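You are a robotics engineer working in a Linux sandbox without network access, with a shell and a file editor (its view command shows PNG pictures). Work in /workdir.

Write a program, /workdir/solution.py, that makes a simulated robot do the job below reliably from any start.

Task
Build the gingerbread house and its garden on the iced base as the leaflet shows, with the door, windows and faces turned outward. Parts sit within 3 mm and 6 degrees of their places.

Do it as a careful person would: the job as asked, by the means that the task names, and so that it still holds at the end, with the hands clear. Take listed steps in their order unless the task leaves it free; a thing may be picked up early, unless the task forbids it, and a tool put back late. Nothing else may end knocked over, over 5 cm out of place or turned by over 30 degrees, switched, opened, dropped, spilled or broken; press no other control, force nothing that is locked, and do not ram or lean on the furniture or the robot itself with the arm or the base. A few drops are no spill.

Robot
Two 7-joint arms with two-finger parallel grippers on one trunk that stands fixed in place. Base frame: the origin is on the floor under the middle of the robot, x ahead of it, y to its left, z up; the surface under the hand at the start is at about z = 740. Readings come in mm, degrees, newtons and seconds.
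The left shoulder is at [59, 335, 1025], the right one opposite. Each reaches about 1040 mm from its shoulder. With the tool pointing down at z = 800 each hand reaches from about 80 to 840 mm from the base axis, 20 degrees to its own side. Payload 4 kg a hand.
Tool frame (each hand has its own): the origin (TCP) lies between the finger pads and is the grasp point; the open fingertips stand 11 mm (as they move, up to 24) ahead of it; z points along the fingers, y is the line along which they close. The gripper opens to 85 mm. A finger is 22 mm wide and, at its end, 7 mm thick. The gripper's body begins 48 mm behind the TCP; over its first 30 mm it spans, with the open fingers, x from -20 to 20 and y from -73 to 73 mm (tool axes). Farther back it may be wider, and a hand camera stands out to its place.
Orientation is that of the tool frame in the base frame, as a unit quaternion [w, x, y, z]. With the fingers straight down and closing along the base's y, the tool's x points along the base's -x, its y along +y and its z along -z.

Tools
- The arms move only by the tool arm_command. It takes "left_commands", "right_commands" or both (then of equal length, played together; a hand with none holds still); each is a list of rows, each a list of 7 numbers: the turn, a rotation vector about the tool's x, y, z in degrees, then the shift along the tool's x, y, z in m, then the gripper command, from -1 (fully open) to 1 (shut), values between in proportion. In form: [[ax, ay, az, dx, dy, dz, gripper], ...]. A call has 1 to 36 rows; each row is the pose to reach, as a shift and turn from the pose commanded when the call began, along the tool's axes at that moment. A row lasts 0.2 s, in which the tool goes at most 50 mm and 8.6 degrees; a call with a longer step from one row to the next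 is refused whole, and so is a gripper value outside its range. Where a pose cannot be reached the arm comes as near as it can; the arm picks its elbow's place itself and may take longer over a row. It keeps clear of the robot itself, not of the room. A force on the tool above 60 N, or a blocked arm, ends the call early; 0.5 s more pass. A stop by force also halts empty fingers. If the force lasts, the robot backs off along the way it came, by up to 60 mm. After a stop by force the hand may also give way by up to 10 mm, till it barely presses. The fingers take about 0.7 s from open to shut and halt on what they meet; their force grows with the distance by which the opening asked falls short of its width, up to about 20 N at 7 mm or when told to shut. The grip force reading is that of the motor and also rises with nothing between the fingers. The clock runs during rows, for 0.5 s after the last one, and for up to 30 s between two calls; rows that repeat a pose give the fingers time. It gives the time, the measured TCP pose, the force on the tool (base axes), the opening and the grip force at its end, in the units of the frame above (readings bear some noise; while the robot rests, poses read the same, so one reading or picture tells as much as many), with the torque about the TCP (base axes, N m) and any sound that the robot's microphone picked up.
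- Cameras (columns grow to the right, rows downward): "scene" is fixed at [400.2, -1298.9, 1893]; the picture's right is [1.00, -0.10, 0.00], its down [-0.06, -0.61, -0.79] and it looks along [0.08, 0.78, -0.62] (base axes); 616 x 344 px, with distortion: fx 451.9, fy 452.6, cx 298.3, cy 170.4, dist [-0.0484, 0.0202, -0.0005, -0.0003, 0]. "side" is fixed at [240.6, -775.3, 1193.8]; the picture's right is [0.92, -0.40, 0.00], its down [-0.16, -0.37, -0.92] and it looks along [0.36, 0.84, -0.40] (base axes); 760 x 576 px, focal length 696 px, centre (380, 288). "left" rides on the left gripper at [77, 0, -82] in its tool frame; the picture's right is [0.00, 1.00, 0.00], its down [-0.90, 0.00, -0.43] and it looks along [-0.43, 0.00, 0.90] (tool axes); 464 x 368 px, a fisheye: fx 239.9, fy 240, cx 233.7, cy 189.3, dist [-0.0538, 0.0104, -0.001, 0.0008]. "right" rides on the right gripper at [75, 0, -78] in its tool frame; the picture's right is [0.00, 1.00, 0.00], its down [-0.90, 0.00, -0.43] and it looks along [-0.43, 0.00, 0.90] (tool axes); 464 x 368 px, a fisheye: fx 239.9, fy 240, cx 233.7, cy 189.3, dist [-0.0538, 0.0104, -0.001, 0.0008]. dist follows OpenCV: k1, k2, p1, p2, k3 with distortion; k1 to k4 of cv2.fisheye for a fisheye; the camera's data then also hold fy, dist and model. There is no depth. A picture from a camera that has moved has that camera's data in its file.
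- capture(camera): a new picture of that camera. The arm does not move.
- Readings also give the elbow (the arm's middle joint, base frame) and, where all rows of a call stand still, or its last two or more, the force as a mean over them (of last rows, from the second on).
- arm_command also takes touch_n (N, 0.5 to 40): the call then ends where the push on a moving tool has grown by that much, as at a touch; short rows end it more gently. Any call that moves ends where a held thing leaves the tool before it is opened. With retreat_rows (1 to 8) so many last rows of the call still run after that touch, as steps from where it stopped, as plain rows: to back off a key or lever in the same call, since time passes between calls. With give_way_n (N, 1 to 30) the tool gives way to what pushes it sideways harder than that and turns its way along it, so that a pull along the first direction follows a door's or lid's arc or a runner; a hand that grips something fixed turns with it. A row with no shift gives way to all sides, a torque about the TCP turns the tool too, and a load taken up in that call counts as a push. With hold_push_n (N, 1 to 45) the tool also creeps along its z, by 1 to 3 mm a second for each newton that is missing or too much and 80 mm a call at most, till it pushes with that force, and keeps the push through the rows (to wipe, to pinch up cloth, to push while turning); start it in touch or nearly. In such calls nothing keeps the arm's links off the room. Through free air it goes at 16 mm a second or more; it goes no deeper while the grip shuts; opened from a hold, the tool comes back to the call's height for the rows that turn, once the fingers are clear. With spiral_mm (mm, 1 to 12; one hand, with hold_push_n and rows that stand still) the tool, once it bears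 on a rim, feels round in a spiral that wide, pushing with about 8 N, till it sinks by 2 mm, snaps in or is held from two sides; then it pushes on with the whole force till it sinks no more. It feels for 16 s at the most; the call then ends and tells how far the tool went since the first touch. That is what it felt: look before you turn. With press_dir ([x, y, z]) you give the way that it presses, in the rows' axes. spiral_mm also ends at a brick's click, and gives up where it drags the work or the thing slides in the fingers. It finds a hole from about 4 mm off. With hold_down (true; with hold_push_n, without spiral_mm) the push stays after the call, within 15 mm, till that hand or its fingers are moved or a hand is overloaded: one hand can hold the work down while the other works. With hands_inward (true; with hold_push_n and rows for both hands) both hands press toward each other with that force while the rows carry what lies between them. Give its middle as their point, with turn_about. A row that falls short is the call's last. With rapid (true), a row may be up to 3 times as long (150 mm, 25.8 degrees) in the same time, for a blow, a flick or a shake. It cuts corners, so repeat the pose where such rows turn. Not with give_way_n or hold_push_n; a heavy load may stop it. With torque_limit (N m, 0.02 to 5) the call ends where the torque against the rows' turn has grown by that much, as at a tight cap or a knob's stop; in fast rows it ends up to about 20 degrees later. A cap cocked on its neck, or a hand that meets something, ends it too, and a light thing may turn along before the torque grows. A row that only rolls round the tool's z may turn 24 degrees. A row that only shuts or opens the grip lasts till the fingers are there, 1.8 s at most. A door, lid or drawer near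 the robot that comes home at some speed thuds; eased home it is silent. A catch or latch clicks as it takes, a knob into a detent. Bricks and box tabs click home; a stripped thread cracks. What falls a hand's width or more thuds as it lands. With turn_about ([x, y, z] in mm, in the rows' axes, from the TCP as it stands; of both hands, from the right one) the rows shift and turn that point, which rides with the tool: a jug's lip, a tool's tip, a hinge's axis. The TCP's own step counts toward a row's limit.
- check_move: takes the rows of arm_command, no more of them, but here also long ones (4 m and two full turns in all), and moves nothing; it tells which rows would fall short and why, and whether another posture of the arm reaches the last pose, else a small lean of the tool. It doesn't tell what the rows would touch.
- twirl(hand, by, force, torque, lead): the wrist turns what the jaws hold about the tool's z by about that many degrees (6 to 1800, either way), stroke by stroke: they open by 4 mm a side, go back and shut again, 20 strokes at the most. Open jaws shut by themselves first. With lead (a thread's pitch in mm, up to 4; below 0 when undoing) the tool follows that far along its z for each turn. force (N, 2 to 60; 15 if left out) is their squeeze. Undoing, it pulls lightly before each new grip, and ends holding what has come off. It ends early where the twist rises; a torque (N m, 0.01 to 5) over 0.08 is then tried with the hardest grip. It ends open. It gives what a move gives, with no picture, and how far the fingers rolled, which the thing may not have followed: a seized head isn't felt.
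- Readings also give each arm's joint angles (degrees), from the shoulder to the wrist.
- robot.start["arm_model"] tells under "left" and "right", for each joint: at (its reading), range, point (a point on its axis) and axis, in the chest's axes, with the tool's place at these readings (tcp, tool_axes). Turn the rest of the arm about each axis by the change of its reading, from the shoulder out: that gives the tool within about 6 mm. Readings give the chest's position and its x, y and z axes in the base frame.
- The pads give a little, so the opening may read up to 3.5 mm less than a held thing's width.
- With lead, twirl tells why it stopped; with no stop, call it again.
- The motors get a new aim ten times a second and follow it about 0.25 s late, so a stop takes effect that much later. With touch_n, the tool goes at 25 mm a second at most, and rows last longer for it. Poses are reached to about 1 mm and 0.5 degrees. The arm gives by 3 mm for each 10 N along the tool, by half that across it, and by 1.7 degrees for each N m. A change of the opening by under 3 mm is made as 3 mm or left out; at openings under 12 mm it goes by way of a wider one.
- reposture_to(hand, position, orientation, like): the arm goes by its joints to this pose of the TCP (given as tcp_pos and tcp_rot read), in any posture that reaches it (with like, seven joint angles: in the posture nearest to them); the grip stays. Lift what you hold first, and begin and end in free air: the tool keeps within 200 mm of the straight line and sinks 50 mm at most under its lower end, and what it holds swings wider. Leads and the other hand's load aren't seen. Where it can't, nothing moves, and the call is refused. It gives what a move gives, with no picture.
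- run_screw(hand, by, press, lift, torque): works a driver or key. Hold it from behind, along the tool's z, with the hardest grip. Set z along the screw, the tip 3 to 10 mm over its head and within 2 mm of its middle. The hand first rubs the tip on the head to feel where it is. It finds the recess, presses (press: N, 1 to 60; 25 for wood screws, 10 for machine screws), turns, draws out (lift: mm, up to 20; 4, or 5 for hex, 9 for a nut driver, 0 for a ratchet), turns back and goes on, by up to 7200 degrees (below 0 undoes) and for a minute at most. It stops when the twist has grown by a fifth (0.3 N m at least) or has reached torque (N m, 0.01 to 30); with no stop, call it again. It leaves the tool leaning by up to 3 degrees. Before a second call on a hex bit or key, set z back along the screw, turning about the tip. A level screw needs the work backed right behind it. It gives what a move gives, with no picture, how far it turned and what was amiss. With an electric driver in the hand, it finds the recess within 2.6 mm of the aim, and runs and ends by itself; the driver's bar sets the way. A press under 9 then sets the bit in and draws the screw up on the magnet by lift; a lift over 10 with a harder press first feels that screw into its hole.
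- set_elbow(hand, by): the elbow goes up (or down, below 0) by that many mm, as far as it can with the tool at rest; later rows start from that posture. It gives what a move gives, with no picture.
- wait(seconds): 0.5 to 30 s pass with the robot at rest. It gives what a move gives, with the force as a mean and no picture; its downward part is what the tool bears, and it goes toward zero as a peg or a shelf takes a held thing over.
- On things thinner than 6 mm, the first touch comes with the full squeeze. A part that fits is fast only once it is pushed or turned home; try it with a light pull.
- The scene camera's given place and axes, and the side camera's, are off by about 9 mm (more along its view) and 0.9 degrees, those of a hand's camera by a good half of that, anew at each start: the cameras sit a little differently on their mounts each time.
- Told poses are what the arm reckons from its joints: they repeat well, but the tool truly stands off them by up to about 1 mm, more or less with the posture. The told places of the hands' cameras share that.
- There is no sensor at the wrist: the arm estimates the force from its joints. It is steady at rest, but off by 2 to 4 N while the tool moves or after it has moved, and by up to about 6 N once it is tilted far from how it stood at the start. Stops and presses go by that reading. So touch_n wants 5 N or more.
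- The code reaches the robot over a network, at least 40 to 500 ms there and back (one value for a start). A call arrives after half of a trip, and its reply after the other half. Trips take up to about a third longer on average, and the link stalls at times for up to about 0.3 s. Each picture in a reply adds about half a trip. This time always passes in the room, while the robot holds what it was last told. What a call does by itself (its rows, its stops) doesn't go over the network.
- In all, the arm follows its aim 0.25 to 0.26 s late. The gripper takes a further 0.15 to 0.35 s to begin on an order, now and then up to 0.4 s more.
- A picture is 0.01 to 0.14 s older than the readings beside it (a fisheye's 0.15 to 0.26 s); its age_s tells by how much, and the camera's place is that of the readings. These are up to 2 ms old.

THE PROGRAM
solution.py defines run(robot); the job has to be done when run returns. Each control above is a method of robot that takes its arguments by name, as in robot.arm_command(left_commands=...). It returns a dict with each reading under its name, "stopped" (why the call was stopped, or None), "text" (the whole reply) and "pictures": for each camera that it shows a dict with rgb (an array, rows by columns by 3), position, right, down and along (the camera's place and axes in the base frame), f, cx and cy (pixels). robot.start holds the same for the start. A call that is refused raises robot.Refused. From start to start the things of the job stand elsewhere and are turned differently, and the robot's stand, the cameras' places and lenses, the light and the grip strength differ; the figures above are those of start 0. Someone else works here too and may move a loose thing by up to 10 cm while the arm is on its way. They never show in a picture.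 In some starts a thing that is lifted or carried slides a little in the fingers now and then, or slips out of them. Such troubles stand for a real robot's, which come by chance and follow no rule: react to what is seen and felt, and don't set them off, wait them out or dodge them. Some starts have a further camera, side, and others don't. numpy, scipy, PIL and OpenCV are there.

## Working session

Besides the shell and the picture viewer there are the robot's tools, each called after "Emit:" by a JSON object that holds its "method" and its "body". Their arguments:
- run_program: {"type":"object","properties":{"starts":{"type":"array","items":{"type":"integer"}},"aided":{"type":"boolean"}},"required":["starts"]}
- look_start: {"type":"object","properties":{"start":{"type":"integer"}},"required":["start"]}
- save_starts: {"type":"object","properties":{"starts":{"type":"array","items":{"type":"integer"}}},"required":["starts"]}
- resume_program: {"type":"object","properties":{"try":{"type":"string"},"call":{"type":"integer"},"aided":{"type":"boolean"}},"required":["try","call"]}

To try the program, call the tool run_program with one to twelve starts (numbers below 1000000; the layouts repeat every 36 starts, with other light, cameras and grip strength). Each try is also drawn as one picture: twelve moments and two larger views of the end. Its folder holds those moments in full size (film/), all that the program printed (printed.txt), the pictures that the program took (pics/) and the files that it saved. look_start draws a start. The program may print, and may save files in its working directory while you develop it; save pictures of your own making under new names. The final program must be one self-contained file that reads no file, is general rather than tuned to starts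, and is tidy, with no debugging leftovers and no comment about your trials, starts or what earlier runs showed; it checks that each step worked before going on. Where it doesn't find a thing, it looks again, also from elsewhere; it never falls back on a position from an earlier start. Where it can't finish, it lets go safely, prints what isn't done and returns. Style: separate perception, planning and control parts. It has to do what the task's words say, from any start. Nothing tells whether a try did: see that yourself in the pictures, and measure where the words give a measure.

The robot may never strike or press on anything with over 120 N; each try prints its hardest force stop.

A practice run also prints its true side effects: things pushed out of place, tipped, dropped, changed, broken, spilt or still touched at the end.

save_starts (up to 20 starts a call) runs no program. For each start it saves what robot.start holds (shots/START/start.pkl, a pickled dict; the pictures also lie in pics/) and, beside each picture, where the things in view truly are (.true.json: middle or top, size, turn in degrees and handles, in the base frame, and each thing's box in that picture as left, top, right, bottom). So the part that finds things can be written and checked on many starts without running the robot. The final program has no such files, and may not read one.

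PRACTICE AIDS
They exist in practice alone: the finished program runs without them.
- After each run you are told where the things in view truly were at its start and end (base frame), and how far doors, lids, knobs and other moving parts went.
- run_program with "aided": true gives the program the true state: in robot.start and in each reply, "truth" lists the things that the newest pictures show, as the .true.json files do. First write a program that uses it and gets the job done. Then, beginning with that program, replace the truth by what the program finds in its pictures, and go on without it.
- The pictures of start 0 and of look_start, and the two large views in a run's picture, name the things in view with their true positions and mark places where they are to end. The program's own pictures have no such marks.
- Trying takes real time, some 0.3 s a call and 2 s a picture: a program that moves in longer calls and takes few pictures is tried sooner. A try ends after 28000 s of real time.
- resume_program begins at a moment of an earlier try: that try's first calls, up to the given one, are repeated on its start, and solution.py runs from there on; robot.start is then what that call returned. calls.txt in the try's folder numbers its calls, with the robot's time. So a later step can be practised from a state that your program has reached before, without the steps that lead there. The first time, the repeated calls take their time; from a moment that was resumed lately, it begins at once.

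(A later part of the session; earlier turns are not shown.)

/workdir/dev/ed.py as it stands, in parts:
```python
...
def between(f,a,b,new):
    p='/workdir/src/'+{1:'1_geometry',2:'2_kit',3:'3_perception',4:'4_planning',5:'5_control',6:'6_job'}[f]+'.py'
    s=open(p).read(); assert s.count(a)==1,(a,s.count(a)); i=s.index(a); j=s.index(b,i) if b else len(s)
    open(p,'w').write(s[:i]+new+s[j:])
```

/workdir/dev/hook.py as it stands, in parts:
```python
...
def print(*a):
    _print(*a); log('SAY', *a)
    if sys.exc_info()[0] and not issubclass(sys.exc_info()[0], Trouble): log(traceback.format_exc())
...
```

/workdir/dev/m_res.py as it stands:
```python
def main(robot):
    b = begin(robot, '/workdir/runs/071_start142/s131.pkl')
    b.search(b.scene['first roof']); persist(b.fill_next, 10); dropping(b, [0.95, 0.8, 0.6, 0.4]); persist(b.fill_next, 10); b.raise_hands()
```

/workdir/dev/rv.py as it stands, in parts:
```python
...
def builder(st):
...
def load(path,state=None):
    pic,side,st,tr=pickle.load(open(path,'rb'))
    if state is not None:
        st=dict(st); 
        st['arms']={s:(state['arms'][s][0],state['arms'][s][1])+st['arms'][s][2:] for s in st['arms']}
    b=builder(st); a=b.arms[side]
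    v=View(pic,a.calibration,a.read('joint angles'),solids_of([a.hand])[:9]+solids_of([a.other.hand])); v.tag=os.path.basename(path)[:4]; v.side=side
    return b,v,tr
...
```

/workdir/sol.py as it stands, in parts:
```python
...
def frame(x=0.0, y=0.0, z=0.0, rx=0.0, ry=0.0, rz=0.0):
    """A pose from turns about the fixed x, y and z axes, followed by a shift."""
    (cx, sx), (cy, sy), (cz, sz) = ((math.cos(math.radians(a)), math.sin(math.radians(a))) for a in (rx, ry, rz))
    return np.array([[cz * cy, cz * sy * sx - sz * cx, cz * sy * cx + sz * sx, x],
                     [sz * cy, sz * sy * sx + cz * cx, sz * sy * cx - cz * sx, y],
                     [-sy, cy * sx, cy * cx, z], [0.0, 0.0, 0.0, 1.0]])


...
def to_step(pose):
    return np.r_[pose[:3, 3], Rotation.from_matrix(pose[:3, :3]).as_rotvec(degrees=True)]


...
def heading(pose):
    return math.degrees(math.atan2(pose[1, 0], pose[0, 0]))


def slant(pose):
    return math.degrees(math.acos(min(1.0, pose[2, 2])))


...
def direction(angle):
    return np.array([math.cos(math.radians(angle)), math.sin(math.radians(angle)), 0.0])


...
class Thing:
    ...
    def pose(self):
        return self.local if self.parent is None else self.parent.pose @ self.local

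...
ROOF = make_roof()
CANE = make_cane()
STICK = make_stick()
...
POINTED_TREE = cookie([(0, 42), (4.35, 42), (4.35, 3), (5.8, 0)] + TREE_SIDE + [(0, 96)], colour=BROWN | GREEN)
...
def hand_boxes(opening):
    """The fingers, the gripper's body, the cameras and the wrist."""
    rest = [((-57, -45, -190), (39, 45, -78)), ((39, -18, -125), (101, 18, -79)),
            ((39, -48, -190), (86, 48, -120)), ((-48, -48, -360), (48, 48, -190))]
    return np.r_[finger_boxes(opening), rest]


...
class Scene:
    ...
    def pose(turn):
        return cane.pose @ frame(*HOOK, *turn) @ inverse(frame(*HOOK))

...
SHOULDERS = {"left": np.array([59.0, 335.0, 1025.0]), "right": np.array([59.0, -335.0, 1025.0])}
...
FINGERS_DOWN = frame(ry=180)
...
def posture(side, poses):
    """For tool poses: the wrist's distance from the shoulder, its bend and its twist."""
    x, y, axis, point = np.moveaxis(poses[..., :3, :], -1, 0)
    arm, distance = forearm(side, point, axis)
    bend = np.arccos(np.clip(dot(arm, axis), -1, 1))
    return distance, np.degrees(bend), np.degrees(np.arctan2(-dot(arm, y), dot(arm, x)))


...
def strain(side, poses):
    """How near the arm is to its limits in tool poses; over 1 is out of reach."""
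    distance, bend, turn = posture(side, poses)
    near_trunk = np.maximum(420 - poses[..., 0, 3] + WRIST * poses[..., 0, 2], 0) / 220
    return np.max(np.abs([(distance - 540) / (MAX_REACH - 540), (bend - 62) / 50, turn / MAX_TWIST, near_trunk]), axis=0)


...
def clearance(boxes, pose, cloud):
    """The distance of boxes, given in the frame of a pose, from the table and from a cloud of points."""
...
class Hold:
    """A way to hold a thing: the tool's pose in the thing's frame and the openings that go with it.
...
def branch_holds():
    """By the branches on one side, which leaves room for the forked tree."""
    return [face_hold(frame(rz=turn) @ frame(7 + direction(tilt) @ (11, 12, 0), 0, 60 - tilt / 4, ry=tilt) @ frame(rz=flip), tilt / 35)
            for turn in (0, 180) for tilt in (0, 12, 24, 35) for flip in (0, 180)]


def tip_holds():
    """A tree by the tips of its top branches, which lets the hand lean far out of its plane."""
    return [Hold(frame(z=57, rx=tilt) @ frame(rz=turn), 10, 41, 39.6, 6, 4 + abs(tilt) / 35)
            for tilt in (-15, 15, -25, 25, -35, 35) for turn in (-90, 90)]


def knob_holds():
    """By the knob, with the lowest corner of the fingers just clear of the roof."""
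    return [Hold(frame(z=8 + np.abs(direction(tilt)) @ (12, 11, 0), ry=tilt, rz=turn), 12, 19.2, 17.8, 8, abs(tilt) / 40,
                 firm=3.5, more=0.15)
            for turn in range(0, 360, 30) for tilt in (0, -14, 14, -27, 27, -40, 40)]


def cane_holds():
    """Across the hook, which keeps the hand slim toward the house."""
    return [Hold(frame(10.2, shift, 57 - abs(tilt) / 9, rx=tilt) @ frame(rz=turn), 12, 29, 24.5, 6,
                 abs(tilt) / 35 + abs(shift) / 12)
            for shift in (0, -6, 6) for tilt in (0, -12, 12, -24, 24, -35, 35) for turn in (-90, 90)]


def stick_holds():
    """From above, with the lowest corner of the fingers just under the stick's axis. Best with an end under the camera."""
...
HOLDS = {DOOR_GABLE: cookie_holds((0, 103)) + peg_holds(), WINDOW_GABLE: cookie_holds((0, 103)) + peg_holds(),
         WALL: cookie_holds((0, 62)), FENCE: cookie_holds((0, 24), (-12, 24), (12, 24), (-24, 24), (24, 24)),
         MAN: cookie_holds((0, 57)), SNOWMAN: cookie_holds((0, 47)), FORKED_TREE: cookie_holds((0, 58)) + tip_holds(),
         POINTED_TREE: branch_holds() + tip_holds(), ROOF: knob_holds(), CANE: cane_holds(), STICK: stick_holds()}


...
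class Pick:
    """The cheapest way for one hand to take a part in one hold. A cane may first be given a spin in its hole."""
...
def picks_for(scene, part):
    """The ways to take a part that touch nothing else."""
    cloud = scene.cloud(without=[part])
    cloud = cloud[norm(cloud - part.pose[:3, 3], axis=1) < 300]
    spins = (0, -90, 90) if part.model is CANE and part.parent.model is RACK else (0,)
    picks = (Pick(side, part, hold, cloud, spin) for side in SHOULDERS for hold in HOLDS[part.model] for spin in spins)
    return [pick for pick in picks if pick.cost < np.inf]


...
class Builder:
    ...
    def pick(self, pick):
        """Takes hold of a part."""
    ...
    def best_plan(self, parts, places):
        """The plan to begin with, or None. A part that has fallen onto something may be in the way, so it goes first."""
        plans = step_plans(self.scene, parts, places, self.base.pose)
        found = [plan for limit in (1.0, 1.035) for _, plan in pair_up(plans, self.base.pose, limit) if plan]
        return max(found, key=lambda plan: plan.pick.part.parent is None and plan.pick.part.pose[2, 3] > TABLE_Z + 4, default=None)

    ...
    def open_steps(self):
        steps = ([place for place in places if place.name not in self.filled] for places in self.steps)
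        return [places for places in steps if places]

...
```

```bash
cd /workdir && sed -n 288,335p src/4_planning.py && cat src/5_control.py
```

```text
def leaflet_steps():
    """The places on the base in the order of the leaflet; those in one list take parts that are alike."""
    house = frame(HOUSE_X, np.mean(GABLE_Y))
    slot = {name: frame(*centre) for name, centre in GARDEN_SLOTS.items()}
    x, z = on_slope(ROOF_SIZE[0] / 2 + 0.5, 0)
    ridge = house @ frame(z=APEX + STICK_RADIUS + 0.2)
    sides = (("right", 0), ("left", 180))
    return [[Place("door gable", DOOR_GABLE, [frame(HOUSE_X, GABLE_Y[0])])],
            [Place("window gable", WINDOW_GABLE, [frame(HOUSE_X, GABLE_Y[1], rz=180)])],
            [Place(name + " wall", WALL, [house @ frame(rz=turn) @ frame(50, rz=90)], 80, 40) for name, turn in sides],
            [Place(name + " roof", ROOF, [house @ frame(rz=turn) @ frame(x, 0, z, ry=PITCH)], 14, 12, 0.5) for name, turn in sides],
            *([Place(name, model, [slot[name]], aside=-10)]
              for name, model in (("gingerbread man", MAN), ("snowman", SNOWMAN), ("forked tree", FORKED_TREE))),
            [Place("peppermint stick", STICK, [ridge @ frame(rz=turn) for turn in (-90, 90)], 10, 3, 2.3, (2, 6, 6))],
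            [Place(name + " fence", FENCE, [slot[name + " fence"]], aside=10) for name, _ in sides],
            [Place("pointed tree", POINTED_TREE, [slot["forked tree"] @ frame(rz=turn) for turn in (-90, 90)], 76, 40)],
            [Place(name + " cane", CANE, [frame(x, CANE_Y, rz=turn)], 9, 9, 1.0, (4, 9, 3.5))
             for (name, turn), x in zip(sides, CANE_X[::-1])]]


def strain_cost(side, tools, limit=1.0):
    """The cost of reaching each of some groups of tool poses; infinite beyond the limit."""
    worst = strain(side, tools).max(-1)
    return np.where(worst > limit, np.inf, 6 * np.maximum(worst - 0.6, 0) ** 2 + 100 * np.maximum(worst - 0.95, 0))


def crowding_cost(tools, opening, cloud):
    free = min(clearance(hand_boxes(opening), tool, cloud) for tool in tools)
    return max(10 - free, 0) / 5 if free > 0.5 else np.inf


class Pick:
    """The cheapest way for one hand to take a part in one hold. A cane may first be given a spin in its hole."""

    def __init__(self, side, part, hold, cloud, spin=0):
        self.side, self.part, self.hold, self.spin, self.cost = side, part, hold, spin, np.inf
        tools = np.array([[self.tool(lean, rise) for rise in (0, TAB_DEPTH + 3)] for lean in hold.leans])
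        costs = hold.cost + 0.25 * np.abs(hold.leans) + abs(spin) / 90 + strain_cost(side, tools)
        for k in np.argsort(costs):
            if costs[k] < self.cost:
                cost = costs[k] + crowding_cost(tools[k], self.opening(hold.leans[k]), cloud)
                if cost < self.cost:
                    self.cost, self.lean, self.twist = cost, hold.leans[k], twist(side, tools[k, 0])

    def tool(self, lean, rise=0.0):
        start = along_line(*self.part.pose[:3, [3, 0]].T) if len(self.hold.leans) > 1 else spun(self.part.pose, self.spin)
# =====================================================================================
# Control
# =====================================================================================

TOUCH, SQUEEZE = 7.0, 25.0     # N
USUAL_POSTURE = (15.0, 25.0, -20.0, 80.0, 10.0, 80.0)


class Setback(Trouble):
    """A step did not work, but may at another try."""


class Dropped(Setback):
    """A part has left the fingers."""


class Arm:
    """One arm with its gripper and camera. Poses are true ones, that is, corrected by the calibration."""

    def __init__(self, robot, side, readings):
        self.robot, self.side, self.readings = robot, side, readings
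        self.sign = 1 if side == "left" else -1
        chest = make_pose(np.transpose(readings["chest axes"]), readings["chest position"])
        self.calibration = Calibration(readings["arm_model"][side], chest)
        self.aim, self.asked, self.load, self.other = self.told, 85.0, None, None

    def read(self, name):
        return self.readings["%s_%s" % (self.side, name)]

    @property
    def told(self):
        return make_pose(Rotation.from_quat(np.roll(self.read("tcp_rot"), -1)).as_matrix(), self.read("tcp_pos"))

    @property
    def pose(self):
        return self.calibration.bend(self.calibration.joint_axes(self.read("joint angles"))) @ self.told

    @property
    def opening(self):
        return self.read("gripper_width")

    @property
    def hand(self):
        return Thing("hand", hand_model(round(self.opening)), self.pose)

    @property
    def twist(self):
        angle = twist(self.side, self.told)
        return angle + 360 * round((self.sign * self.read("joint angles")[6] - angle) / 360)

    def rows(self, steps):
        return {self.side + "_commands": [[*map(float, step[3:]), *map(float, step[:3] / 1000), 1 - 2 * self.asked / 85]
                                          for step in steps]}

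    def send(self, steps, **options):
        """One call with these steps from the pose last commanded. Gives why it was stopped, if it was."""
        try:
            self.readings.update(self.robot.arm_command(**self.rows(steps), **options))
        except self.robot.Refused as refusal:
            raise Setback("a move was refused: %s" % refusal) from None
        stopped = self.readings["stopped"]
        self.aim = self.told if stopped else self.aim @ from_step(steps[-1])
        if self.load and self.read("finger_force") < (1.0 if "left the tool" in (stopped or "") else 0.4):
            raise Dropped("the %s slipped out of the hand" % self.unload(None).name)
        return stopped

    def unload(self, support):
        part, self.load = self.load, None
        part.put(part.pose, support)
        return part

    def follow(self, poses, stride=42.0, **options):
        """Moves through poses, by at most 'stride' in a row. Gives why it was stopped, if it was."""
        back = self.told @ inverse(self.pose)
        path = even_steps([self.aim] + [back @ pose for pose in poses], stride, 7.8)
        path.append(path[-1])
        while path:
            steps = (to_step(inverse(self.aim) @ pose) for pose in path[:36])
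            steps = list(itertools.takewhile(lambda step: norm(step[3:]) < 165, steps))
            path = path[len(steps):]
            if self.send(steps, **options):
                return self.readings["stopped"]
        # The commanded pose is not told; it is tracked, and drawn toward the measured one.
        miss = to_step(inverse(self.aim) @ self.told)
        self.aim = self.aim @ from_step(miss * (1.0 if norm(miss) > 4 else 0.3))
        return None

    def shift(self, shifts, stride, **options):
        """Moves by shifts from where the tool is. It is not turned, so it keeps its direction exactly."""
        start = make_pose((self.pose @ inverse(self.told) @ self.aim)[:3, :3], self.pose[:3, 3])
        return self.follow([shifted(start, shift) for shift in shifts], stride, **options)

    def go(self, way):
        if stopped := self.follow(way, 28.0 if self.load else 42.0):
            raise Setback("the %s arm was stopped: %s" % (self.side, stopped))

    def way(self, start, end, scene):
        """A way for the hand that clears the things of the scene and the other hand."""
        cloud = np.r_[scene.cloud(without=[self.load]), apply(self.other.pose, self.other.hand.model.cloud)]
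        planner = low_route if self.load and self.load.model in (ROOF, STICK) and gap(start, end)[0] > 40 else route
        return planner(self.side, start, self.twist, end, (self.opening, self.asked), self.load, cloud)

    def travel(self, pose, scene, opening=None):
        self.asked = self.asked if opening is None else opening
        for tolerance in (3, 3, 6):
            self.go(self.way(self.pose, pose, scene))
            if max(gap(self.pose, pose)) < tolerance:
                return
        raise Setback("the %s arm falls short" % self.side)

    def carry_off(self, pose, scene):
        """Lifts the load off what it rests on, and takes it to a pose of the hand."""
        rise = self.load.pose[:3, 2] * (TAB_DEPTH + 3)
        way = self.way(shifted(self.pose, rise), pose, scene)
        self.shift([rise], 6)
        self.go(way)

    def shift_both(self, own, others, **options):
        """One call in which this hand and the other go through shifts together."""
        own, others = ([np.r_[shift @ arm.aim[:3, :3], 0, 0, 0] for shift in shifts]
                       for arm, shifts in ((self, own), (self.other, others)))
        self.send(own, **self.other.rows(others), **options)
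        self.aim, self.other.aim = self.told, self.other.told

    def heave(self, shift):
        """Squeezes what lies between this hand and the other, lifts it a little, moves it, sets it down and lets go."""
        way = [pose[:3, 3] for pose in even_steps([frame(*point) for point in (0 * UP, 12 * UP, shift + 12 * UP, shift)], 10, 8)]
        way = [np.zeros(3)] * 10 + way + way[-1:]
        self.shift_both(way, way, hold_push_n=SQUEEZE, hands_inward=True)
        apart = np.outer((5, 10, 15, 15), unit((self.pose - self.other.pose)[:3, 3] * (1, 1, 0)))
        self.shift_both(apart, -apart)

    def reset_posture(self):
        """Brings an elbow that has swung inward or over the shoulder back to the outside. The hand must be in free air."""
        angles = self.read("joint angles")
        if angles[1] < 5 or angles[2] > 30:
            with contextlib.suppress(self.robot.Refused):
                self.readings.update(self.robot.reposture_to(hand=self.side, position=self.read("tcp_pos"), orientation=self.read("tcp_rot"),
                                                             like=[*USUAL_POSTURE, angles[6]]))
            self.aim = self.told

    def grip(self, opening):
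        self.asked = opening
        self.send([np.zeros(6)] * 2)

    def grasp(self, hold):
        """Closes the fingers gently; while the grip is weak, again from wide open and a little farther. Tells whether it holds."""
        for attempt in range(10):
            self.grip(hold.squeezed - hold.more * attempt)
            if self.read("finger_force") > hold.firm * (1.0 if attempt < 7 else 0.7) and self.opening > hold.width - 4:
                return True
            missed = self.opening < hold.width - 1.5
            self.grip(hold.wide)
            if missed:
                break
        return False

    def look(self):
        picture = self.robot.capture(camera=self.side)["pictures"][self.side]
        fingers = solids_of([self.hand])[:len(finger_boxes(0))]
        return View(picture, self.calibration, self.read("joint angles"), fingers + solids_of([self.other.hand]))
```

```bash
cd /workdir && cat dev/build.py dev/hook.py dev/res.sh dev/rv.py dev/ed.py; ls runs | tail -20
```

```text
import glob,sys
src=''.join(open(f).read() for f in sorted(glob.glob('/workdir/src/[0-9]*.py')))
open('/workdir/sol.py','w').write(src)
if len(sys.argv)>1:
    open('/workdir/solution.py','w').write(src+''.join('\n\n'+open(f).read() for f in sys.argv[1:] if f!='final'))
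import pickle, sys, traceback, time, os
np.set_printoptions(precision=2, suppress=True, linewidth=200)
_log = open('log.txt', 'a')
def log(*a): _log.write(' '.join(map(str, a)) + '\n'); _log.flush()
class _Robot:
    def __init__(s, r, n=0): s.r = r; s.start = r.start; s.Refused = r.Refused; s.n = n; s.truth = {}; s.npic = 0; s.t = r.start.get('time_s', 0)
    def __getattr__(s, name):
        f = getattr(s.r, name)
        def call(**kw):
            s.n += 1
            rep = f(**kw)
            s.t = rep.get('time_s', s.t)
            if name == 'capture': s.pic = rep['pictures'][kw['camera']]; s.truth = rep.get('truth', [])
            txt = rep.get('text', '')
            snd = [l for l in txt.split('\n') if 'sound' in l.lower() or 'crash' in l or 'thud' in l]
            if rep.get('stopped') or snd: log('   !! call', s.n, name, rep.get('stopped'), snd)
            if rep.get('stopped'): log('      text:', txt[:700].replace('\n', ' | '))
            return rep
        return call
G = {}
def _state(b):
    return dict(things={t.name: (t.local.copy(), getattr(t.parent, 'name', None) or getattr(t.parent, 'side', None)) for t in b.scene},
                arms={s: (a.calibration.values.copy(), a.calibration.table_colour, a.aim, a.asked, a.load and a.load.name) for s, a in b.arms.items()},
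                filled=dict(b.filled), readings={k: v for k, v in b.arms['left'].readings.items() if k not in ('pictures', 'truth')}, n=G['r'].n)
def _restore(b, st):
    for n, (l, p) in st['things'].items():
        b.scene[n].local = l; b.scene[n].parent = b.arms.get(p) or b.scene.things.get(p)
    for s, (v, c, aim, asked, load) in st['arms'].items():
        a = b.arms[s]; a.calibration.values = v; a.calibration.table_colour = c; a.aim = aim; a.asked = asked; a.load = b.scene.things.get(load)
    b.filled = dict(st['filled'])
def _wrap(cls, name, before=None, after=None):
    f = getattr(cls, name) if isinstance(cls, type) else cls[name]
    def g(*a, **k):
        if before: before(*a, **k)
        r = f(*a, **k)
        if after: after(r, *a, **k)
        return r
    if isinstance(cls, type): setattr(cls, name, g)
    else: cls[name] = g
def _after_look(v, arm):
    r = G['r']; r.npic += 1; v.tag = 'v%03d' % r.n
    pickle.dump((r.pic, arm.side, _state(G['b']), r.truth), open(v.tag + '.pkl', 'wb'))
    log('  look', v.tag, arm.side, 't', r.t)
_wrap(Arm, 'look', after=_after_look)
def _after_fit(f, scene, views, thing, sigma, radii, about=None, start=None, members=None):
    if sys._getframe(2).f_code.co_name in ('measure', 'sight', 'confirm') or (members and sigma is STEADY):
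        log('    fit', thing.name, len(views), f.step, '%d/%d' % (f.hits, f.count))
_wrap(Scene, 'fit', after=_after_fit)
def _after_follow(r, arm, poses, stride=42.0, **o):
    e = to_step(inverse(poses[-1]) @ arm.pose)
    log('  move', G['r'].n, arm.side, poses[-1][:3, 3], 'err', e, 'F', arm.read('ft_force'), 'w', arm.opening, arm.read('finger_force'), 'j', np.round(arm.read('joint angles')).astype(int), 'tw %.0f' % arm.twist, 't', G['r'].t, r or '')
_wrap(Arm, 'follow', after=_after_follow)
_wrap(Arm, 'grip', after=lambda r, arm, w: log('  grip', G['r'].n, arm.side, w, arm.opening, arm.read('finger_force')))
_wrap(globals(), 'calibrate', after=lambda r, views, scene, level: log('  cal', level, np.array(r), scene['base'].pose[:3, 3], round(heading(scene['base'].pose), 2), round(slant(scene['base'].pose), 2), *['\n     %s' % a.calibration.values for a in G['b'].arms.values()]))
_wrap(globals(), 'locate', after=lambda r, scene, views, t: log('  locate', t.name, r, t.pose[:3, 3], round(heading(t.pose), 1), round(slant(t.pose), 1), _true(t) if t.model is ROOF else ''))
_wrap(globals(), 'find_stick', after=lambda r, scene, views: log('  stick', None if r is None else (r[:3, 3], round(heading(r), 1), round(slant(r), 1))))
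_wrap(globals(), 'find_trapped_stick', after=lambda r, scene, views: log('  trapped', None if r is None else (r[:3, 3], round(heading(r), 1)), [(t['centre'], t['yaw']) for t in G['r'].truth if 'stick' in t['name']]))
_wrap(Arm, 'reset_posture', before=lambda a: G.update(j0=(G['r'].n, list(a.read('joint angles')))), after=lambda r, a: G['r'].n > G['j0'][0] and log('  reposture', a.side, G['j0'], a.read('joint angles'), a.told[:3, 3]))
_wrap(Builder, 'spin', before=lambda b, c, angle: log('SPIN', c.name, round(angle, 1)))
def _true(part, pose=None):
    tr = G['r'].truth; pose = part.pose if pose is None else pose
    if not tr: return ''
    B = [t for t in tr if 'iced' in t['name']]
    if B: G['bo'] = (np.array(B[0]['centre']) - apply(G['b'].base.pose, BASE.middle)) * (1, 1, 0)
    c = apply(pose, part.model.middle); t = min(tr, key=lambda t: norm(np.array(t['centre']) - c))
    return 'true %s %s dyaw %.1f tilt %s' % (t['name'][-8:], pose[:3, :3].T @ (np.array(t['centre']) - c - G.get('bo', 0)), (t['yaw'] - heading(pose) + 45) % 90 - 45, t['tilt'])
_wrap(globals(), "measure", after=lambda r, scene, view, part, *a, **k: log('    measured', r, part.name, _true(part)))
_wrap(globals(), 'measure_edge_on', before=lambda scene, view, part, *a: G.update(p0=part.pose), after=lambda r, scene, view, part, *a: log('    slid', to_step(inverse(G['p0']) @ part.pose)[:3], _true(part)))
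_wrap(globals(), "measure_stem", before=lambda scene, view, part: G.update(p0=part.pose), after=lambda r, scene, view, part: log("    stem", to_step(inverse(G["p0"]) @ part.pose), _true(part)))
def _before_pick(b, p):
    pickle.dump(_state(b), open('s%03d.pkl' % G['r'].n, 'wb'))
    log('PICK', p.part.name, p.side, 'call', G['r'].n, 'cost %.1f' % p.cost, 'lean', p.lean, 'hold', to_step(p.hold.tool @ FINGERS_DOWN), 'cpu %.0f' % time.process_time())
_wrap(Builder, 'pick', before=_before_pick)
def _after_check(r, b, plan, looks=3):
    part = plan.pick.part; goal = b.base.pose @ plan.goal
    log('  DONE', plan.place.name, r, 'est', G.pop('est', ''), _true(part, goal))
_wrap(Place, 'accepts', after=lambda r, pl, goal, pose: G.update(est=to_step(inverse(goal) @ pose).round(1)))
_wrap(globals(), 'end_push', after=lambda r, *a: log('NUDGE', r[0], to_step(r[1] @ FINGERS_DOWN), r[2]))
_wrap(Builder, 'put', before=lambda b, plan, parent: (log('PUT', plan.place.name, 'call', G['r'].n)))
_wrap(Builder, 'check', after=_after_check)
def _mark(what):
    def f(b, *a):
        pickle.dump(_state(b), open('s%03d.pkl' % G['r'].n, 'wb')); log(what, 'call', G['r'].n, *[({k: to_step(t @ FINGERS_DOWN).round() for k, t in x.tools.items()}, x.shift.round()) for x in a if isinstance(x, Move)])
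    return f
_wrap(Builder, 'move_base', before=_mark('PUSH'))
_wrap(Arm, 'heave', after=lambda r, arm, shift: log('  heaved', G['r'].n, [(a.pose[:3, 3], a.read('ft_force')) for a in (arm, arm.other)]))
_print = print
def print(*a):
    _print(*a); log('SAY', *a)
    if sys.exc_info()[0] and not issubclass(sys.exc_info()[0], Trouble): log(traceback.format_exc())
def begin(robot, state=None):
    st = pickle.load(open(state, 'rb')) if state else None
    G['r'] = r = _Robot(robot, st['n'] if st else 0)
    if st: r.start = {**st['readings'], **robot.start}
    G['b'] = b = Builder(r)
    if st: _restore(b, st)
    return b
def run(robot):
    t0 = time.time()
    try: main(robot)
    except Exception: log(traceback.format_exc()); _print(traceback.format_exc()[-150:])
    log('END sim', G['r'].t, 'pics', G['r'].npic, 'cpu %.0f' % time.process_time())
    pickle.dump(_state(G['b']), open('end.pkl', 'wb'))
def old_slots(b):
    b.base.local = b.base.local @ frame(1.4)
    for t in b.scene:
        if t.parent is b.base: t.local = frame(-1.4) @ t.local
    b.filled = {k: (n, frame(-1.4) @ g) for k, (n, g) in b.filled.items()}
    for rack, contents in RACK_CONTENTS.items():
        for n, m, p in contents:
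            if m is CANE and b.scene[n].parent is b.scene[rack]: b.scene[n].local = p
def dropping(b, shares, model=None):
    go = Arm.go
    def g(arm, way):
        if arm.load and arm.load.model is (model or ROOF) and shares and len(way) > 8:
            s = shares.pop(0)
            if s:
                go(arm, way[:int(len(way) * s)]); log('DROP at', arm.load.pose[:3, 3], round(slant(arm.load.pose))); arm.grip(34)
        go(arm, way)
    Arm.go = g
def until(b, name):
    k = [i for i, s in enumerate(b.steps) if name in s[0].name][0]; b.steps = b.steps[:k + 1]
_wrap(globals(), 'find_roof', after=lambda r, scene, view, roof: log('  find_roof', None if r is None else (r[:3, 3], round(heading(r), 1), round(slant(r), 1), _true(roof, r))))
_wrap(Builder, 'spot_roof', after=lambda r, b, view, roof: r and log('  spot_roof', roof.pose[:3, 3], round(slant(roof.pose), 1), _true(roof)))
#!/bin/bash
# res.sh RUN CALL [python body]: builds a solution that resumes from a pickled state
d=$(ls -d /workdir/runs/$1* | head -1); f=$(printf "$d/s%03d.pkl" $2); ls $f || exit 1
cat > /workdir/dev/m_res.py <<E
def main(robot):
    b = begin(robot, '$f')
    ${3:-b.survey = lambda: None; b.build()}
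E
cd /workdir && python dev/build.py dev/hook.py dev/m_res.py && python -c "import solution"
"""replay helpers: load views pickled by the hook"""
from dev.tp import *
import glob, os
class _R:
    def __init__(s,start): s.start=start
def builder(st):
    b=Builder(_R(st['readings']))
    for n,(l,p) in st['things'].items():
        if n in b.scene.things:
            b.scene[n].local=l; b.scene[n].parent=b.arms.get(p) or b.scene.things.get(p)
    for s,(v,c,aim,asked,load) in st['arms'].items():
        a=b.arms[s]; a.calibration.values=v; a.calibration.table_colour=c; a.aim=aim; a.asked=asked; a.load=b.scene.things.get(load)
    b.filled=dict(st['filled'])
    return b
def load(path,state=None):
    pic,side,st,tr=pickle.load(open(path,'rb'))
    if state is not None:
        st=dict(st); 
        st['arms']={s:(state['arms'][s][0],state['arms'][s][1])+st['arms'][s][2:] for s in st['arms']}
    b=builder(st); a=b.arms[side]
    v=View(pic,a.calibration,a.read('joint angles'),solids_of([a.hand])[:9]+solids_of([a.other.hand])); v.tag=os.path.basename(path)[:4]; v.side=side
    return b,v,tr
def endviews(run):
    st=pickle.load(open(run+'/end.pkl','rb')); b=builder(st); vs=[]
    for p in sorted(glob.glob(run+'/v*.pkl')):
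        pic,side,s,tr=pickle.load(open(p,'rb')); a=b.arms[side]; a.readings.update(s['readings'])
        v=View(pic,a.calibration,a.read('joint angles'),solids_of([a.hand])[:9]+solids_of([a.other.hand])); v.tag=os.path.basename(p)[:4]; v.side=side; vs.append(v)
    return b,vs
def sub(f,a,b):
    f='/workdir/src/'+{1:'1_geometry',2:'2_kit',3:'3_perception',4:'4_planning',5:'5_control',6:'6_job'}[f]+'.py'
    s=open(f).read(); assert s.count(a)==1,(f,a,s.count(a)); open(f,'w').write(s.replace(a,b))
def between(f,a,b,new):
    p='/workdir/src/'+{1:'1_geometry',2:'2_kit',3:'3_perception',4:'4_planning',5:'5_control',6:'6_job'}[f]+'.py'
    s=open(p).read(); assert s.count(a)==1,(a,s.count(a)); i=s.index(a); j=s.index(b,i) if b else len(s)
    open(p,'w').write(s[:i]+new+s[j:])
066_start120
067_start120
068_start130
068_start132
069_start130
070_start135
071_start136
071_start137
071_start138
071_start139
071_start140
071_start141
071_start142
071_start143
072_start141
073_start141
074_start141
075_start142
076_start142
077_start142
```

```bash
cd /workdir && cat > dev/t100.py <<'E'
from dev.rv import *
st=pickle.load(open('runs/077_start142/end.pkl','rb')); b=builder(st)
for t in b.scene:
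    if t.model is ROOF: print(t.name,t.pose[:3,3],slant(t.pose),t.parent and t.parent.name, t.pose[:3,2])
roof=[t for t in b.scene if t.model is ROOF and t.parent is None][0]
print(b.base.pose[:3,3],heading(b.base.pose))
cloud=b.scene.cloud(without=[roof])
for side in SHOULDERS:
    for hold in HOLDS[ROOF]:
        tool=roof.pose@hold.tool
        s=strain(side,tool); c=clearance(hand_boxes(hold.wide),tool,cloud)
        if s<1.3: print(side,to_step(hold.tool@FINGERS_DOWN).round(),round(s,2),round(c,1),np.round(posture(side,tool)))
E
python -m dev.t100 | head -60
```

```text
first roof [453.41  83.72 843.84] 40.000065505710126 base [0.63 0.14 0.77]
second roof [333.08  76.2  800.38] 60.23352728951644 None [-0.85 -0.18  0.5 ]
[450.91  47.35 755.99] 12.33657048389266
left [ -6.   0.  35.   0. -27.   0.] 1.27 18.7 [ 316.   52. -159.]
left [ -8.   0.  34.   0. -40.   0.] 1.12 20.0 [ 333.   41. -136.]
left [  0.   8.  34. -31.  31.  86.] 1.24 20.0 [526.  97. 119.]
left [ -4.   7.  34. -42.  24. 114.] 1.04 19.0 [491.  82. 101.]
left [ -5.   3.  35. -35.   9. 146.] 1.24 15.5 [386.  63.  61.]
left [ -7.   4.  34. -52.  14. 142.] 0.94 15.2 [424.  63.  79.]
left [ -6.   0.  35. -42.   0. 175.] 1.27 18.7 [316.  52.  21.]
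left [ -8.   0.  34. -62.   0. 169.] 1.12 20.0 [333.  41.  44.]
left [  0.   8.  34. -31. -31. -86.] 1.24 20.0 [526.  97. -61.]
left [ -4.   7.  34. -21. -36. -57.] 1.04 19.0 [491.  82. -79.]
left [ -5.   3.  35.  -7. -26. -29.] 1.24 15.5 [ 386.   63. -119.]
left [ -7.   4.  34. -10. -39. -29.] 0.94 15.2 [ 424.   63. -101.]
right [ -6.   0.  35.   0. -27.   0.] 1.27 18.7 [383.  47. 137.]
right [ -8.   0.  34.   0. -40.   0.] 0.98 20.0 [420.  40. 108.]
right [ -7.  -4.  34.  10. -39.  29.] 1.15 20.0 [498.  65.  82.]
right [ -5.   3.  35. -35.   9. 146.] 1.24 15.5 [312.  44.  13.]
right [ -7.   4.  34. -52.  14. 142.] 1.15 15.2 [326.  24.   2.]
right [ -6.   0.  35. -42.   0. 175.] 1.27 18.7 [383.  47. -43.]
right [ -8.   0.  34. -62.   0. 169.] 0.98 20.0 [420.  40. -72.]
right [  -7.   -4.   34.   52.   14. -142.] 1.15 20.0 [498.  65. -98.]
right [ -5.   3.  35.  -7. -26. -29.] 1.24 15.5 [ 312.   44. -167.]
right [ -7.   4.  34. -10. -39. -29.] 1.15 15.2 [ 326.   24. -178.]
```

```bash
cd /workdir && cat src/2_kit.py
```

```text
# =====================================================================================
# The kit and the gripper
# =====================================================================================

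TABLE_Z = 740.0
BASE_SIZE, RACK_SIZE, ROOF_SIZE = (300.0, 220.0, 16.0), (200.0, 190.0, 18.0), (104.0, 160.0, 7.0)
LEAFLET_FOOT = (380.0, 50.0, 0.0)
STICK_LENGTH, STICK_RADIUS, KNOB_RADIUS = 150.0, 5.0, 9.6
TAB_DEPTH = 12.0
APEX, PITCH = 121.6, 40.0
HOOK = (10.0, 0.0, 50.0)    # the centre of a cane's bend
STANDING = frame(rx=90)     # a standing cookie: x across, z up, its iced face toward -y


def tab(half):
    return [(half - 1.5, -TAB_DEPTH), (half, 1.5 - TAB_DEPTH), (half, 0)]


def on_slope(down, out):
    c, s = direction(PITCH)[:2]
    return down * c + out * s, APEX - down * s + out * c


def cookie(half_outline, icing=Features(), colour=BROWN):
    plate = Prism(mirrored(half_outline), -3.5, 3.5, colour, STANDING)
    return Model([plate], plate.features(3.0, ANY & ~colour & ~RED) + icing.moved(STANDING))


def piping(lines, height):
    return sum((marks(line, height, LINE, PALE, BROWN) for line in lines), Features())


def slab(size, colour):
    """A board with rounded corners and its origin in the middle of its top."""
    x, y, radius = size[0] / 2 - 5, size[1] / 2 - 5, 5
    return Prism(mirrored(arc(x, -y, radius, -90, 0, 3) + arc(x, y, radius, 0, 90, 3)), -size[2], 0, colour)


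def rod(start, end, radius, colour):
    axis = unit(np.subtract(end, start))
    side = unit(np.cross([0.3, 1.0, 0.1], axis))
    place = make_pose(np.c_[side, np.cross(axis, side), axis], start)
    return Prism(circle(0, 0, radius, 12), 0, norm(np.subtract(end, start)), colour, place)


def make_base():
    """The base, and a model of its slots alone."""
    slots = [(HOUSE_X, y, 63.4) for y in GABLE_Y] + [(x, y, 31.2) for x, y in GARDEN_SLOTS.values()]
    outlines = [rectangle(x, y, length, 10.3) for x, y, length in slots]
    outlines += [circle(x, CANE_Y, 5.55, 12) for x in CANE_X]
    cake, icing = slab(BASE_SIZE, BROWN), Prism(rectangle(0, 0, BASE_SIZE[0] - 20, BASE_SIZE[1] - 20), -1, 0.05, WHITE)
    mouths = [Prism(rectangle(x, y, length + 3, 13), 0, 0.1, BROWN) for x, y, length in slots]
    rim, edges = cake.features(7.0, PALE), sum((marks(o, 0, EDGE, BROWN, PALE, True, 3.5) for o in outlines), Features())
    return Model([cake, icing] + mouths, edges + rim[rim.vectors[:, 0, 2] < -1]), Model([icing], edges)


def make_leaflet():
    """It leans back toward +y. The origin is the middle of the strip of table under its foot."""
    width, depth = LEAFLET_FOOT[:2]
    sheet = Prism(rectangle(0, 150, width, 300), -0.2, 0, WHITE, frame(y=-depth / 2, rx=58.5))
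    foot = marks([(-width / 2, 110), (-width / 2, 0), (width / 2, 0), (width / 2, 110)], 0, EDGE, PALE, GREY, spacing=5.0)
    return Model([sheet], foot.moved(sheet.place))


def make_rack():
    board = slab(RACK_SIZE, TAN)
    return Model([board], board.features(7.0, PALE))


def make_roof():
    """Origin under the knob; x runs from the ridge to the eave and y along the ridge."""
    plate = Prism(rectangle(0, 0, *ROOF_SIZE[:2]), 0, 7, BROWN)
    knob = Prism(circle(0, 0, KNOB_RADIUS), 7, 24, RED)
    rows = {-46: range(-7, 8, 2), -26: (-2, 0, 2), -6: (-7, -5, -3, 3, 5, 7), 16.5: range(-6, 7, 2), 38: range(-7, 8, 2)}
    scallops = [arc(x, 9.5 * k, 9.5, -60, 60, 4) for x, places in rows.items() for k in places]
    holes = [marks(rectangle(-21, y, 20.2, 9.2), 7, EDGE, PALE, BROWN, True) for y in (-50, 50)]
    features = plate.features(6.0, PALE | TAN) + knob.features(6.0, BROWN, False) + piping(scallops, 7.6)
    return Model([plate, knob], sum(holes, features))


def make_cane():
    """Origin where the stem enters its hole; the hook points along x. Only the hook's stripes are always alike."""
    rounded_tip = (0, 2 - TAB_DEPTH)
    path = [(x, 0, z) for x, z in [rounded_tip, (0, HOOK[2])] + arc(HOOK[0], HOOK[2], 10.7, 160, -20, 10)]
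    colours = [RED | PALE] + [RED, RED, PALE, PALE] * 3
    rods, features = [rod(a, b, 3.9, colour) for a, b, colour in zip(path, path[1:], colours)], Features()
    for piece in rods[1:]:
        features += piece.features(1.5, ~RED if piece.colour == RED else BROWN | TAN, False)
    for k, angle in enumerate(range(140, 0, -40)):
        joint = frame(*HOOK, ry=-angle) @ frame(10.7)
        features += Features([(3.9 * d, np.cross(UP, d), UP * (-1) ** (k + 1), d, d) for d in map(direction, range(0, 360, 15))],
                             [(EDGE, RED, PALE | DARK)] * 24).moved(joint)
    return Model(rods, features)


def make_stick():
    """Origin in its middle; it lies along x."""
    body = rod((-STICK_LENGTH / 2, 0, 0), (STICK_LENGTH / 2, 0, 0), STICK_RADIUS, RED | PALE)
    return Model([body], body.features(4.0, BROWN))


# Where the parts go, in the frame of the base, whose garden lies toward -y
HOUSE_X, GABLE_Y = -30.0, (-15.0, 85.0)
CANE_X, CANE_Y = (-58.0, -14.0), -80.0
GARDEN_SLOTS = {"gingerbread man": (40.0, -72.0), "snowman": (105.0, -35.0), "forked tree": (105.0, 50.0),
                "left fence": (-108.0, -92.0), "right fence": (108.0, -92.0)}

GABLE_OUTLINE = (tab(30) + [(66, 0), (66, 66.2), (55.7, 74.8), (54.35, 72), (54.35, 36), (45.65, 36), (45.65, 72),
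                            (44.2, 76), (44.2, 84.5)]
                 + [on_slope(*p) for p in ((40, 0), (40, 9), (38, 12), (24, 12), (22, 9), (22, 0), (0, 0))])
TREE_SIDE = [(33, 0), (33, 13), (17.5, 35), (26, 35), (13.5, 57), (20.5, 57)]
WINDOW_BARS = [line for s in (-1, 1) for k in (-1, 0, 1)
               for line in ([(21 * s + 12 * k, 22), (21 * s + 12 * k, 46)], [(11 * s, 34 + 14 * k), (31 * s, 34 + 14 * k)])]
FENCE_BARS = [[(x, 4), (x, 26)] for x in (-25.5, -8.5, 8.5, 25.5)] + [[(-29, z), (29, z)] for z in (9.5, 19.5)]

BASE, SLOTS = make_base()
LEAFLET = make_leaflet()
RACK = make_rack()
ROOF = make_roof()
CANE = make_cane()
STICK = make_stick()
DOOR_GABLE = cookie(GABLE_OUTLINE, marks([(15, 7)] + arc(0, 35.5, 15, 0, 180, 9) + [(-15, 7)], 4, EDGE, RED, ANY & ~RED))
WINDOW_GABLE = cookie(GABLE_OUTLINE)
WALL = cookie([(43.7, 0), (45.65, 3), (45.65, 38), (54.35, 38), (54.35, 3), (56.3, 0), (68, 0), (68, 74)],
              piping(WINDOW_BARS, 4))
FENCE = cookie(tab(14) + [(34, 0), (34, 25.5), (25.5, 35), (17, 25.5), (8.5, 35), (0, 25.5)], piping(FENCE_BARS, 4))
MAN = cookie(tab(14) + [(17.3, 6), (16, 11), (10.7, 19.5), (10.7, 34)] + arc(19, 40, 6, -90, 90, 5)
             + arc(0, 57, 12, -66, 90, 7))
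SNOWMAN = cookie(tab(14) + arc(0, 17, 20, -45, 66, 7) + arc(0, 46, 13, -45, 90, 6),
                 marks(arc(0, 17, 18.3, -45, 225, 16), 3.8, EDGE, PALE, BROWN | TAN))
FORKED_TREE = cookie(tab(14) + TREE_SIDE + [(10.5, 76), (5.8, 76), (4.35, 73), (4.35, 40)], colour=BROWN | GREEN)
POINTED_TREE = cookie([(0, 42), (4.35, 42), (4.35, 3), (5.8, 0)] + TREE_SIDE + [(0, 96)], colour=BROWN | GREEN)

# What stands in each rack: name, model and pose in the rack's frame, whose front lies toward -y
RACK_CONTENTS = {
    "wall rack": [("window gable", WINDOW_GABLE, frame(-12.5, 72)), ("door gable", DOOR_GABLE, frame(-12.5, 24)),
                  ("rear wall", WALL, frame(-12.5, -24, -TAB_DEPTH)), ("front wall", WALL, frame(-12.5, -72, -TAB_DEPTH))],
    "garden rack": [("forked tree", FORKED_TREE, frame(-52, 65)), ("pointed tree", POINTED_TREE, frame(52, 65, -TAB_DEPTH)),
                    ("gingerbread man", MAN, frame(-70, 0)), ("snowman", SNOWMAN, frame(4, 0)),
                    ("first fence", FENCE, frame(-52, -65)), ("second fence", FENCE, frame(52, -65)),
                    ("front cane", CANE, frame(72.6, -20, ry=5.5)), ("rear cane", CANE, frame(72.6, 20, ry=5.5))]}


def on_table(model, pose):
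    """The pose in which a thing rests level on the table there."""
    return frame(*pose[:2, 3], TABLE_Z - model.bounds[0, 2], rz=heading(pose))


CAMERA = np.array([76.0, 0.0, -80.0])       # in the tool frame


def fingertip(opening):
    """How far the fingertips stand ahead of the TCP."""
    return math.sqrt(57.0 ** 2 - (opening / 2 - 5) ** 2) - 32.6


def finger_boxes(opening):
    """Boxes (lowest and highest corner, in the tool frame) around the fingers and their links."""
    h, t = opening / 2, fingertip(opening)
    finger = [(11, h, h + 7.5, t - 38, t), (11, h, h + 14, t - 43, t - 6), (14, h, min(h + 33, 74), t - 54, t - 42),
              (17, min(h, 15), min(h + 46, 74), t - 70, t - 54)]
    boxes = [((-x, a, z0), (x, b, z1)) for x, y0, y1, z0, z1 in finger for a, b in ((y0, y1), (-y1, -y0))]
    span = 66 + opening / 10
    return np.array(boxes + [((-20, -span, -88), (20, span, -46))])


def hand_boxes(opening):
    """The fingers, the gripper's body, the cameras and the wrist."""
    rest = [((-57, -45, -190), (39, 45, -78)), ((39, -18, -125), (101, 18, -79)),
            ((39, -48, -190), (86, 48, -120)), ((-48, -48, -360), (48, 48, -190))]
    return np.r_[finger_boxes(opening), rest]


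@functools.cache
def hand_model(opening):
    return Model([Prism(rectangle(*(a + b)[:2] / 2, *(b - a)[:2]), a[2], b[2], DARK) for a, b in hand_boxes(opening)], Features())
```

```bash
cd /workdir && cat > dev/ed41.py <<'E'
from dev.ed import *
between(4,'def knob_holds():','def cane_holds():','''def knob_holds(tilts, axial=False):
    """By the knob, with the lowest corner of the fingers just clear of the roof."""
    return [Hold(frame(z=8 + np.abs(direction(tilt)) @ (12, 11, 0), ry=tilt, rz=turn), 12, 19.2, 17.8, 8, abs(tilt) / 40,
                 axial=axial, firm=3.5, more=0.15)
            for turn in range(0, 360, 30) for tilt in tilts]


''')
sub(4,'''         POINTED_TREE: branch_holds() + tip_holds(), ROOF: knob_holds(), CANE: cane_holds(), STICK: stick_holds()}
''','''         POINTED_TREE: branch_holds() + tip_holds(), CANE: cane_holds(), STICK: stick_holds(),
         ROOF: knob_holds((0, -14, 14, -27, 27, -40, 40))}
LEANING_ROOF_HOLDS = knob_holds((-27, 27, -40, 40, -53, 53), True)
''')
sub(4,'''    picks = (Pick(side, part, hold, cloud, spin) for side in SHOULDERS for hold in HOLDS[part.model] for spin in spins)
''','''    holds = HOLDS[part.model] + LEANING_ROOF_HOLDS * (part.model is ROOF and slant(part.pose) > 45)
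    picks = (Pick(side, part, hold, cloud, spin) for side in SHOULDERS for hold in holds for spin in spins)
''')
E
python -m dev.ed41 && python dev/build.py && cat > dev/t101.py <<'E'
from dev.rv import *
st=pickle.load(open('runs/077_start142/end.pkl','rb')); b=builder(st)
roof=[t for t in b.scene if t.model is ROOF and t.parent is None][0]
plan=b.best_plan([roof],b.open_steps()[0])
print(plan and (plan.pick.side,plan.cost,to_step(plan.pick.hold.tool@FINGERS_DOWN),plan.pick.hold.way_out,[strain(plan.pick.side,plan.pick.tool(0,r)) for r in (0,15,55)]))
E
python -m dev.t101; grep -n "PICK\|SAY\|DROP\|spot_roof" runs/077_start142/log.txt; tail -5 runs/077_start142/calls.txt; cat dev/m_all.py
```

```text
('left', np.float64(1.3287282315445355), array([ -8.45,   4.88,  31.36, -13.87, -51.75, -27.81]), array([-0.69,  0.4 ,  0.6 ]), [np.float64(0.6188110238720349), np.float64(0.6249273328715538), np.float64(0.6412374902036043)])
11:  spot_roof [514.24  99.61 789.46] 41.2 true ead roof [-0.53 -0.44  1.53] dyaw 0.6 tilt 41
12:PICK first roof left call 139 cost 0.4 lean 0 hold [ -1.48   2.56  34.16 -14.65   8.46 119.3 ] cpu 7
36:PICK second roof left call 155 cost 0.9 lean 0 hold [ -4.8    2.77  34.57  -7.07 -26.38 -29.44] cpu 13
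44:DROP at [358.59  74.4  862.54] 40
58:  spot_roof [333.08  76.2  800.38] 60.2 true ead roof [-0.02  0.41  1.29] dyaw 0.1 tilt 60
59:SAY Setback: the second roof slipped out of the hand.
60:SAY Setback: the left roof is out of reach.
61:SAY Setback: the left roof is out of reach.
62:SAY Setback: the left roof is out of reach.
63:SAY Setback: the left roof is out of reach.
64:SAY Setback: the left roof is out of reach.
65:SAY Setback: the left roof is out of reach.
66:SAY Setback: the left roof is out of reach.
67:SAY Setback: the left roof is out of reach.
68:SAY Setback: the left roof is out of reach.
171 443.2 s arm_command
172 447.2 s arm_command
173 447.4 s capture
174 449.6 s arm_command
175 449.8 s capture
def main(robot):
    begin(robot).build()
```

```bash
cd /workdir && dev/res.sh 071_start142 131 "b.search(b.scene['first roof']); persist(b.fill_next,10); dropping(b,[0.95,0.8,0.6,0.4]); persist(b.fill_next,10); b.raise_hands()"
```

```text
/workdir/runs/071_start142/s131.pkl
```

Emit:
{"method": "resume_program", "body": {"try": "runs/071_start142", "call": 131, "aided": true}}

```text
start 142: the program ran to its end; ended at 595 s after 89 calls; force stops 0; side effects: gb roof0 broken; picture: runs/078_start142/film.png
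truly, at the start (base frame, mm): iced gingerbread base middle [450.0, 48.0, 748.0], turned 13.0 degrees; gingerbread wall middle [607.0, 362.0, 783.0], turned -105.0 degrees; gingerbread wall middle [653.0, 350.0, 783.0], turned -105.0 degrees; gingerbread door gable middle [699.0, 337.0, 813.0], turned -105.0 degrees; gingerbread window gable middle [746.0, 324.0, 813.0], turned -105.0 degrees; gingerbread fence middle [648.0, -235.0, 770.0], turned -94.0 degrees; gingerbread fence middle [640.0, -339.0, 770.0], turned -94.0 degrees; gingerbread man middle [714.0, -222.0, 787.0], turned -94.0 degrees; snowman cookie middle [709.0, -297.0, 781.0], turned -94.0 degrees; forked tree cookie middle [778.0, -245.0, 790.0], turned -94.0 degrees; pointed tree cookie middle [770.0, -348.0, 794.0], turned -94.0 degrees; gingerbread roof middle [408.0, 343.0, 753.0], turned -120.0 degrees; candy cane middle [683.0, -374.0, 784.0], turned -94.0 degrees; gingerbread roof middle [483.0, -253.0, 753.0], turned 66.0 degrees; candy cane middle [723.0, -377.0, 784.0], turned -94.0 degrees; peppermint stick middle [614.0, -46.0, 745.0], turned 132.0 degrees
truly, at the end (base frame, mm): iced gingerbread base middle [450.0, 48.0, 748.0], turned 13.0 degrees; gingerbread wall middle [364.0, 64.0, 793.0], turned -77.0 degrees; gingerbread wall middle [461.0, 87.0, 793.0], turned 103.0 degrees; gingerbread door gable middle [424.0, 27.0, 811.0], turned 13.0 degrees; gingerbread window gable middle [402.0, 124.0, 811.0], turned -167.0 degrees; gingerbread fence middle [648.0, -235.0, 770.0], turned -94.0 degrees; gingerbread fence middle [640.0, -339.0, 770.0], turned -94.0 degrees; gingerbread man middle [714.0, -222.0, 787.0], turned -94.0 degrees; snowman cookie middle [709.0, -297.0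, 781.0], turned -94.0 degrees; forked tree cookie middle [778.0, -245.0, 790.0], turned -94.0 degrees; pointed tree cookie middle [770.0, -348.0, 794.0], turned -94.0 degrees; gingerbread roof middle [-7956.0, 14847.0, -60013.0], turned 12.0 degrees; candy cane middle [683.0, -374.0, 784.0], turned -94.0 degrees; gingerbread roof middle [461.0, 87.0, 854.0], turned 13.0 degrees; candy cane middle [723.0, -377.0, 784.0], turned -94.0 degrees; peppermint stick middle [716.0, 81.0, 745.0], turned 0.0 degrees
Setback: the second roof slipped out of the hand.
^
  File "solution.py", line 1947, in search
    raise Trouble("the %s was not found" % thing.name)
<run_path>.Trouble: the second roof was not found
```

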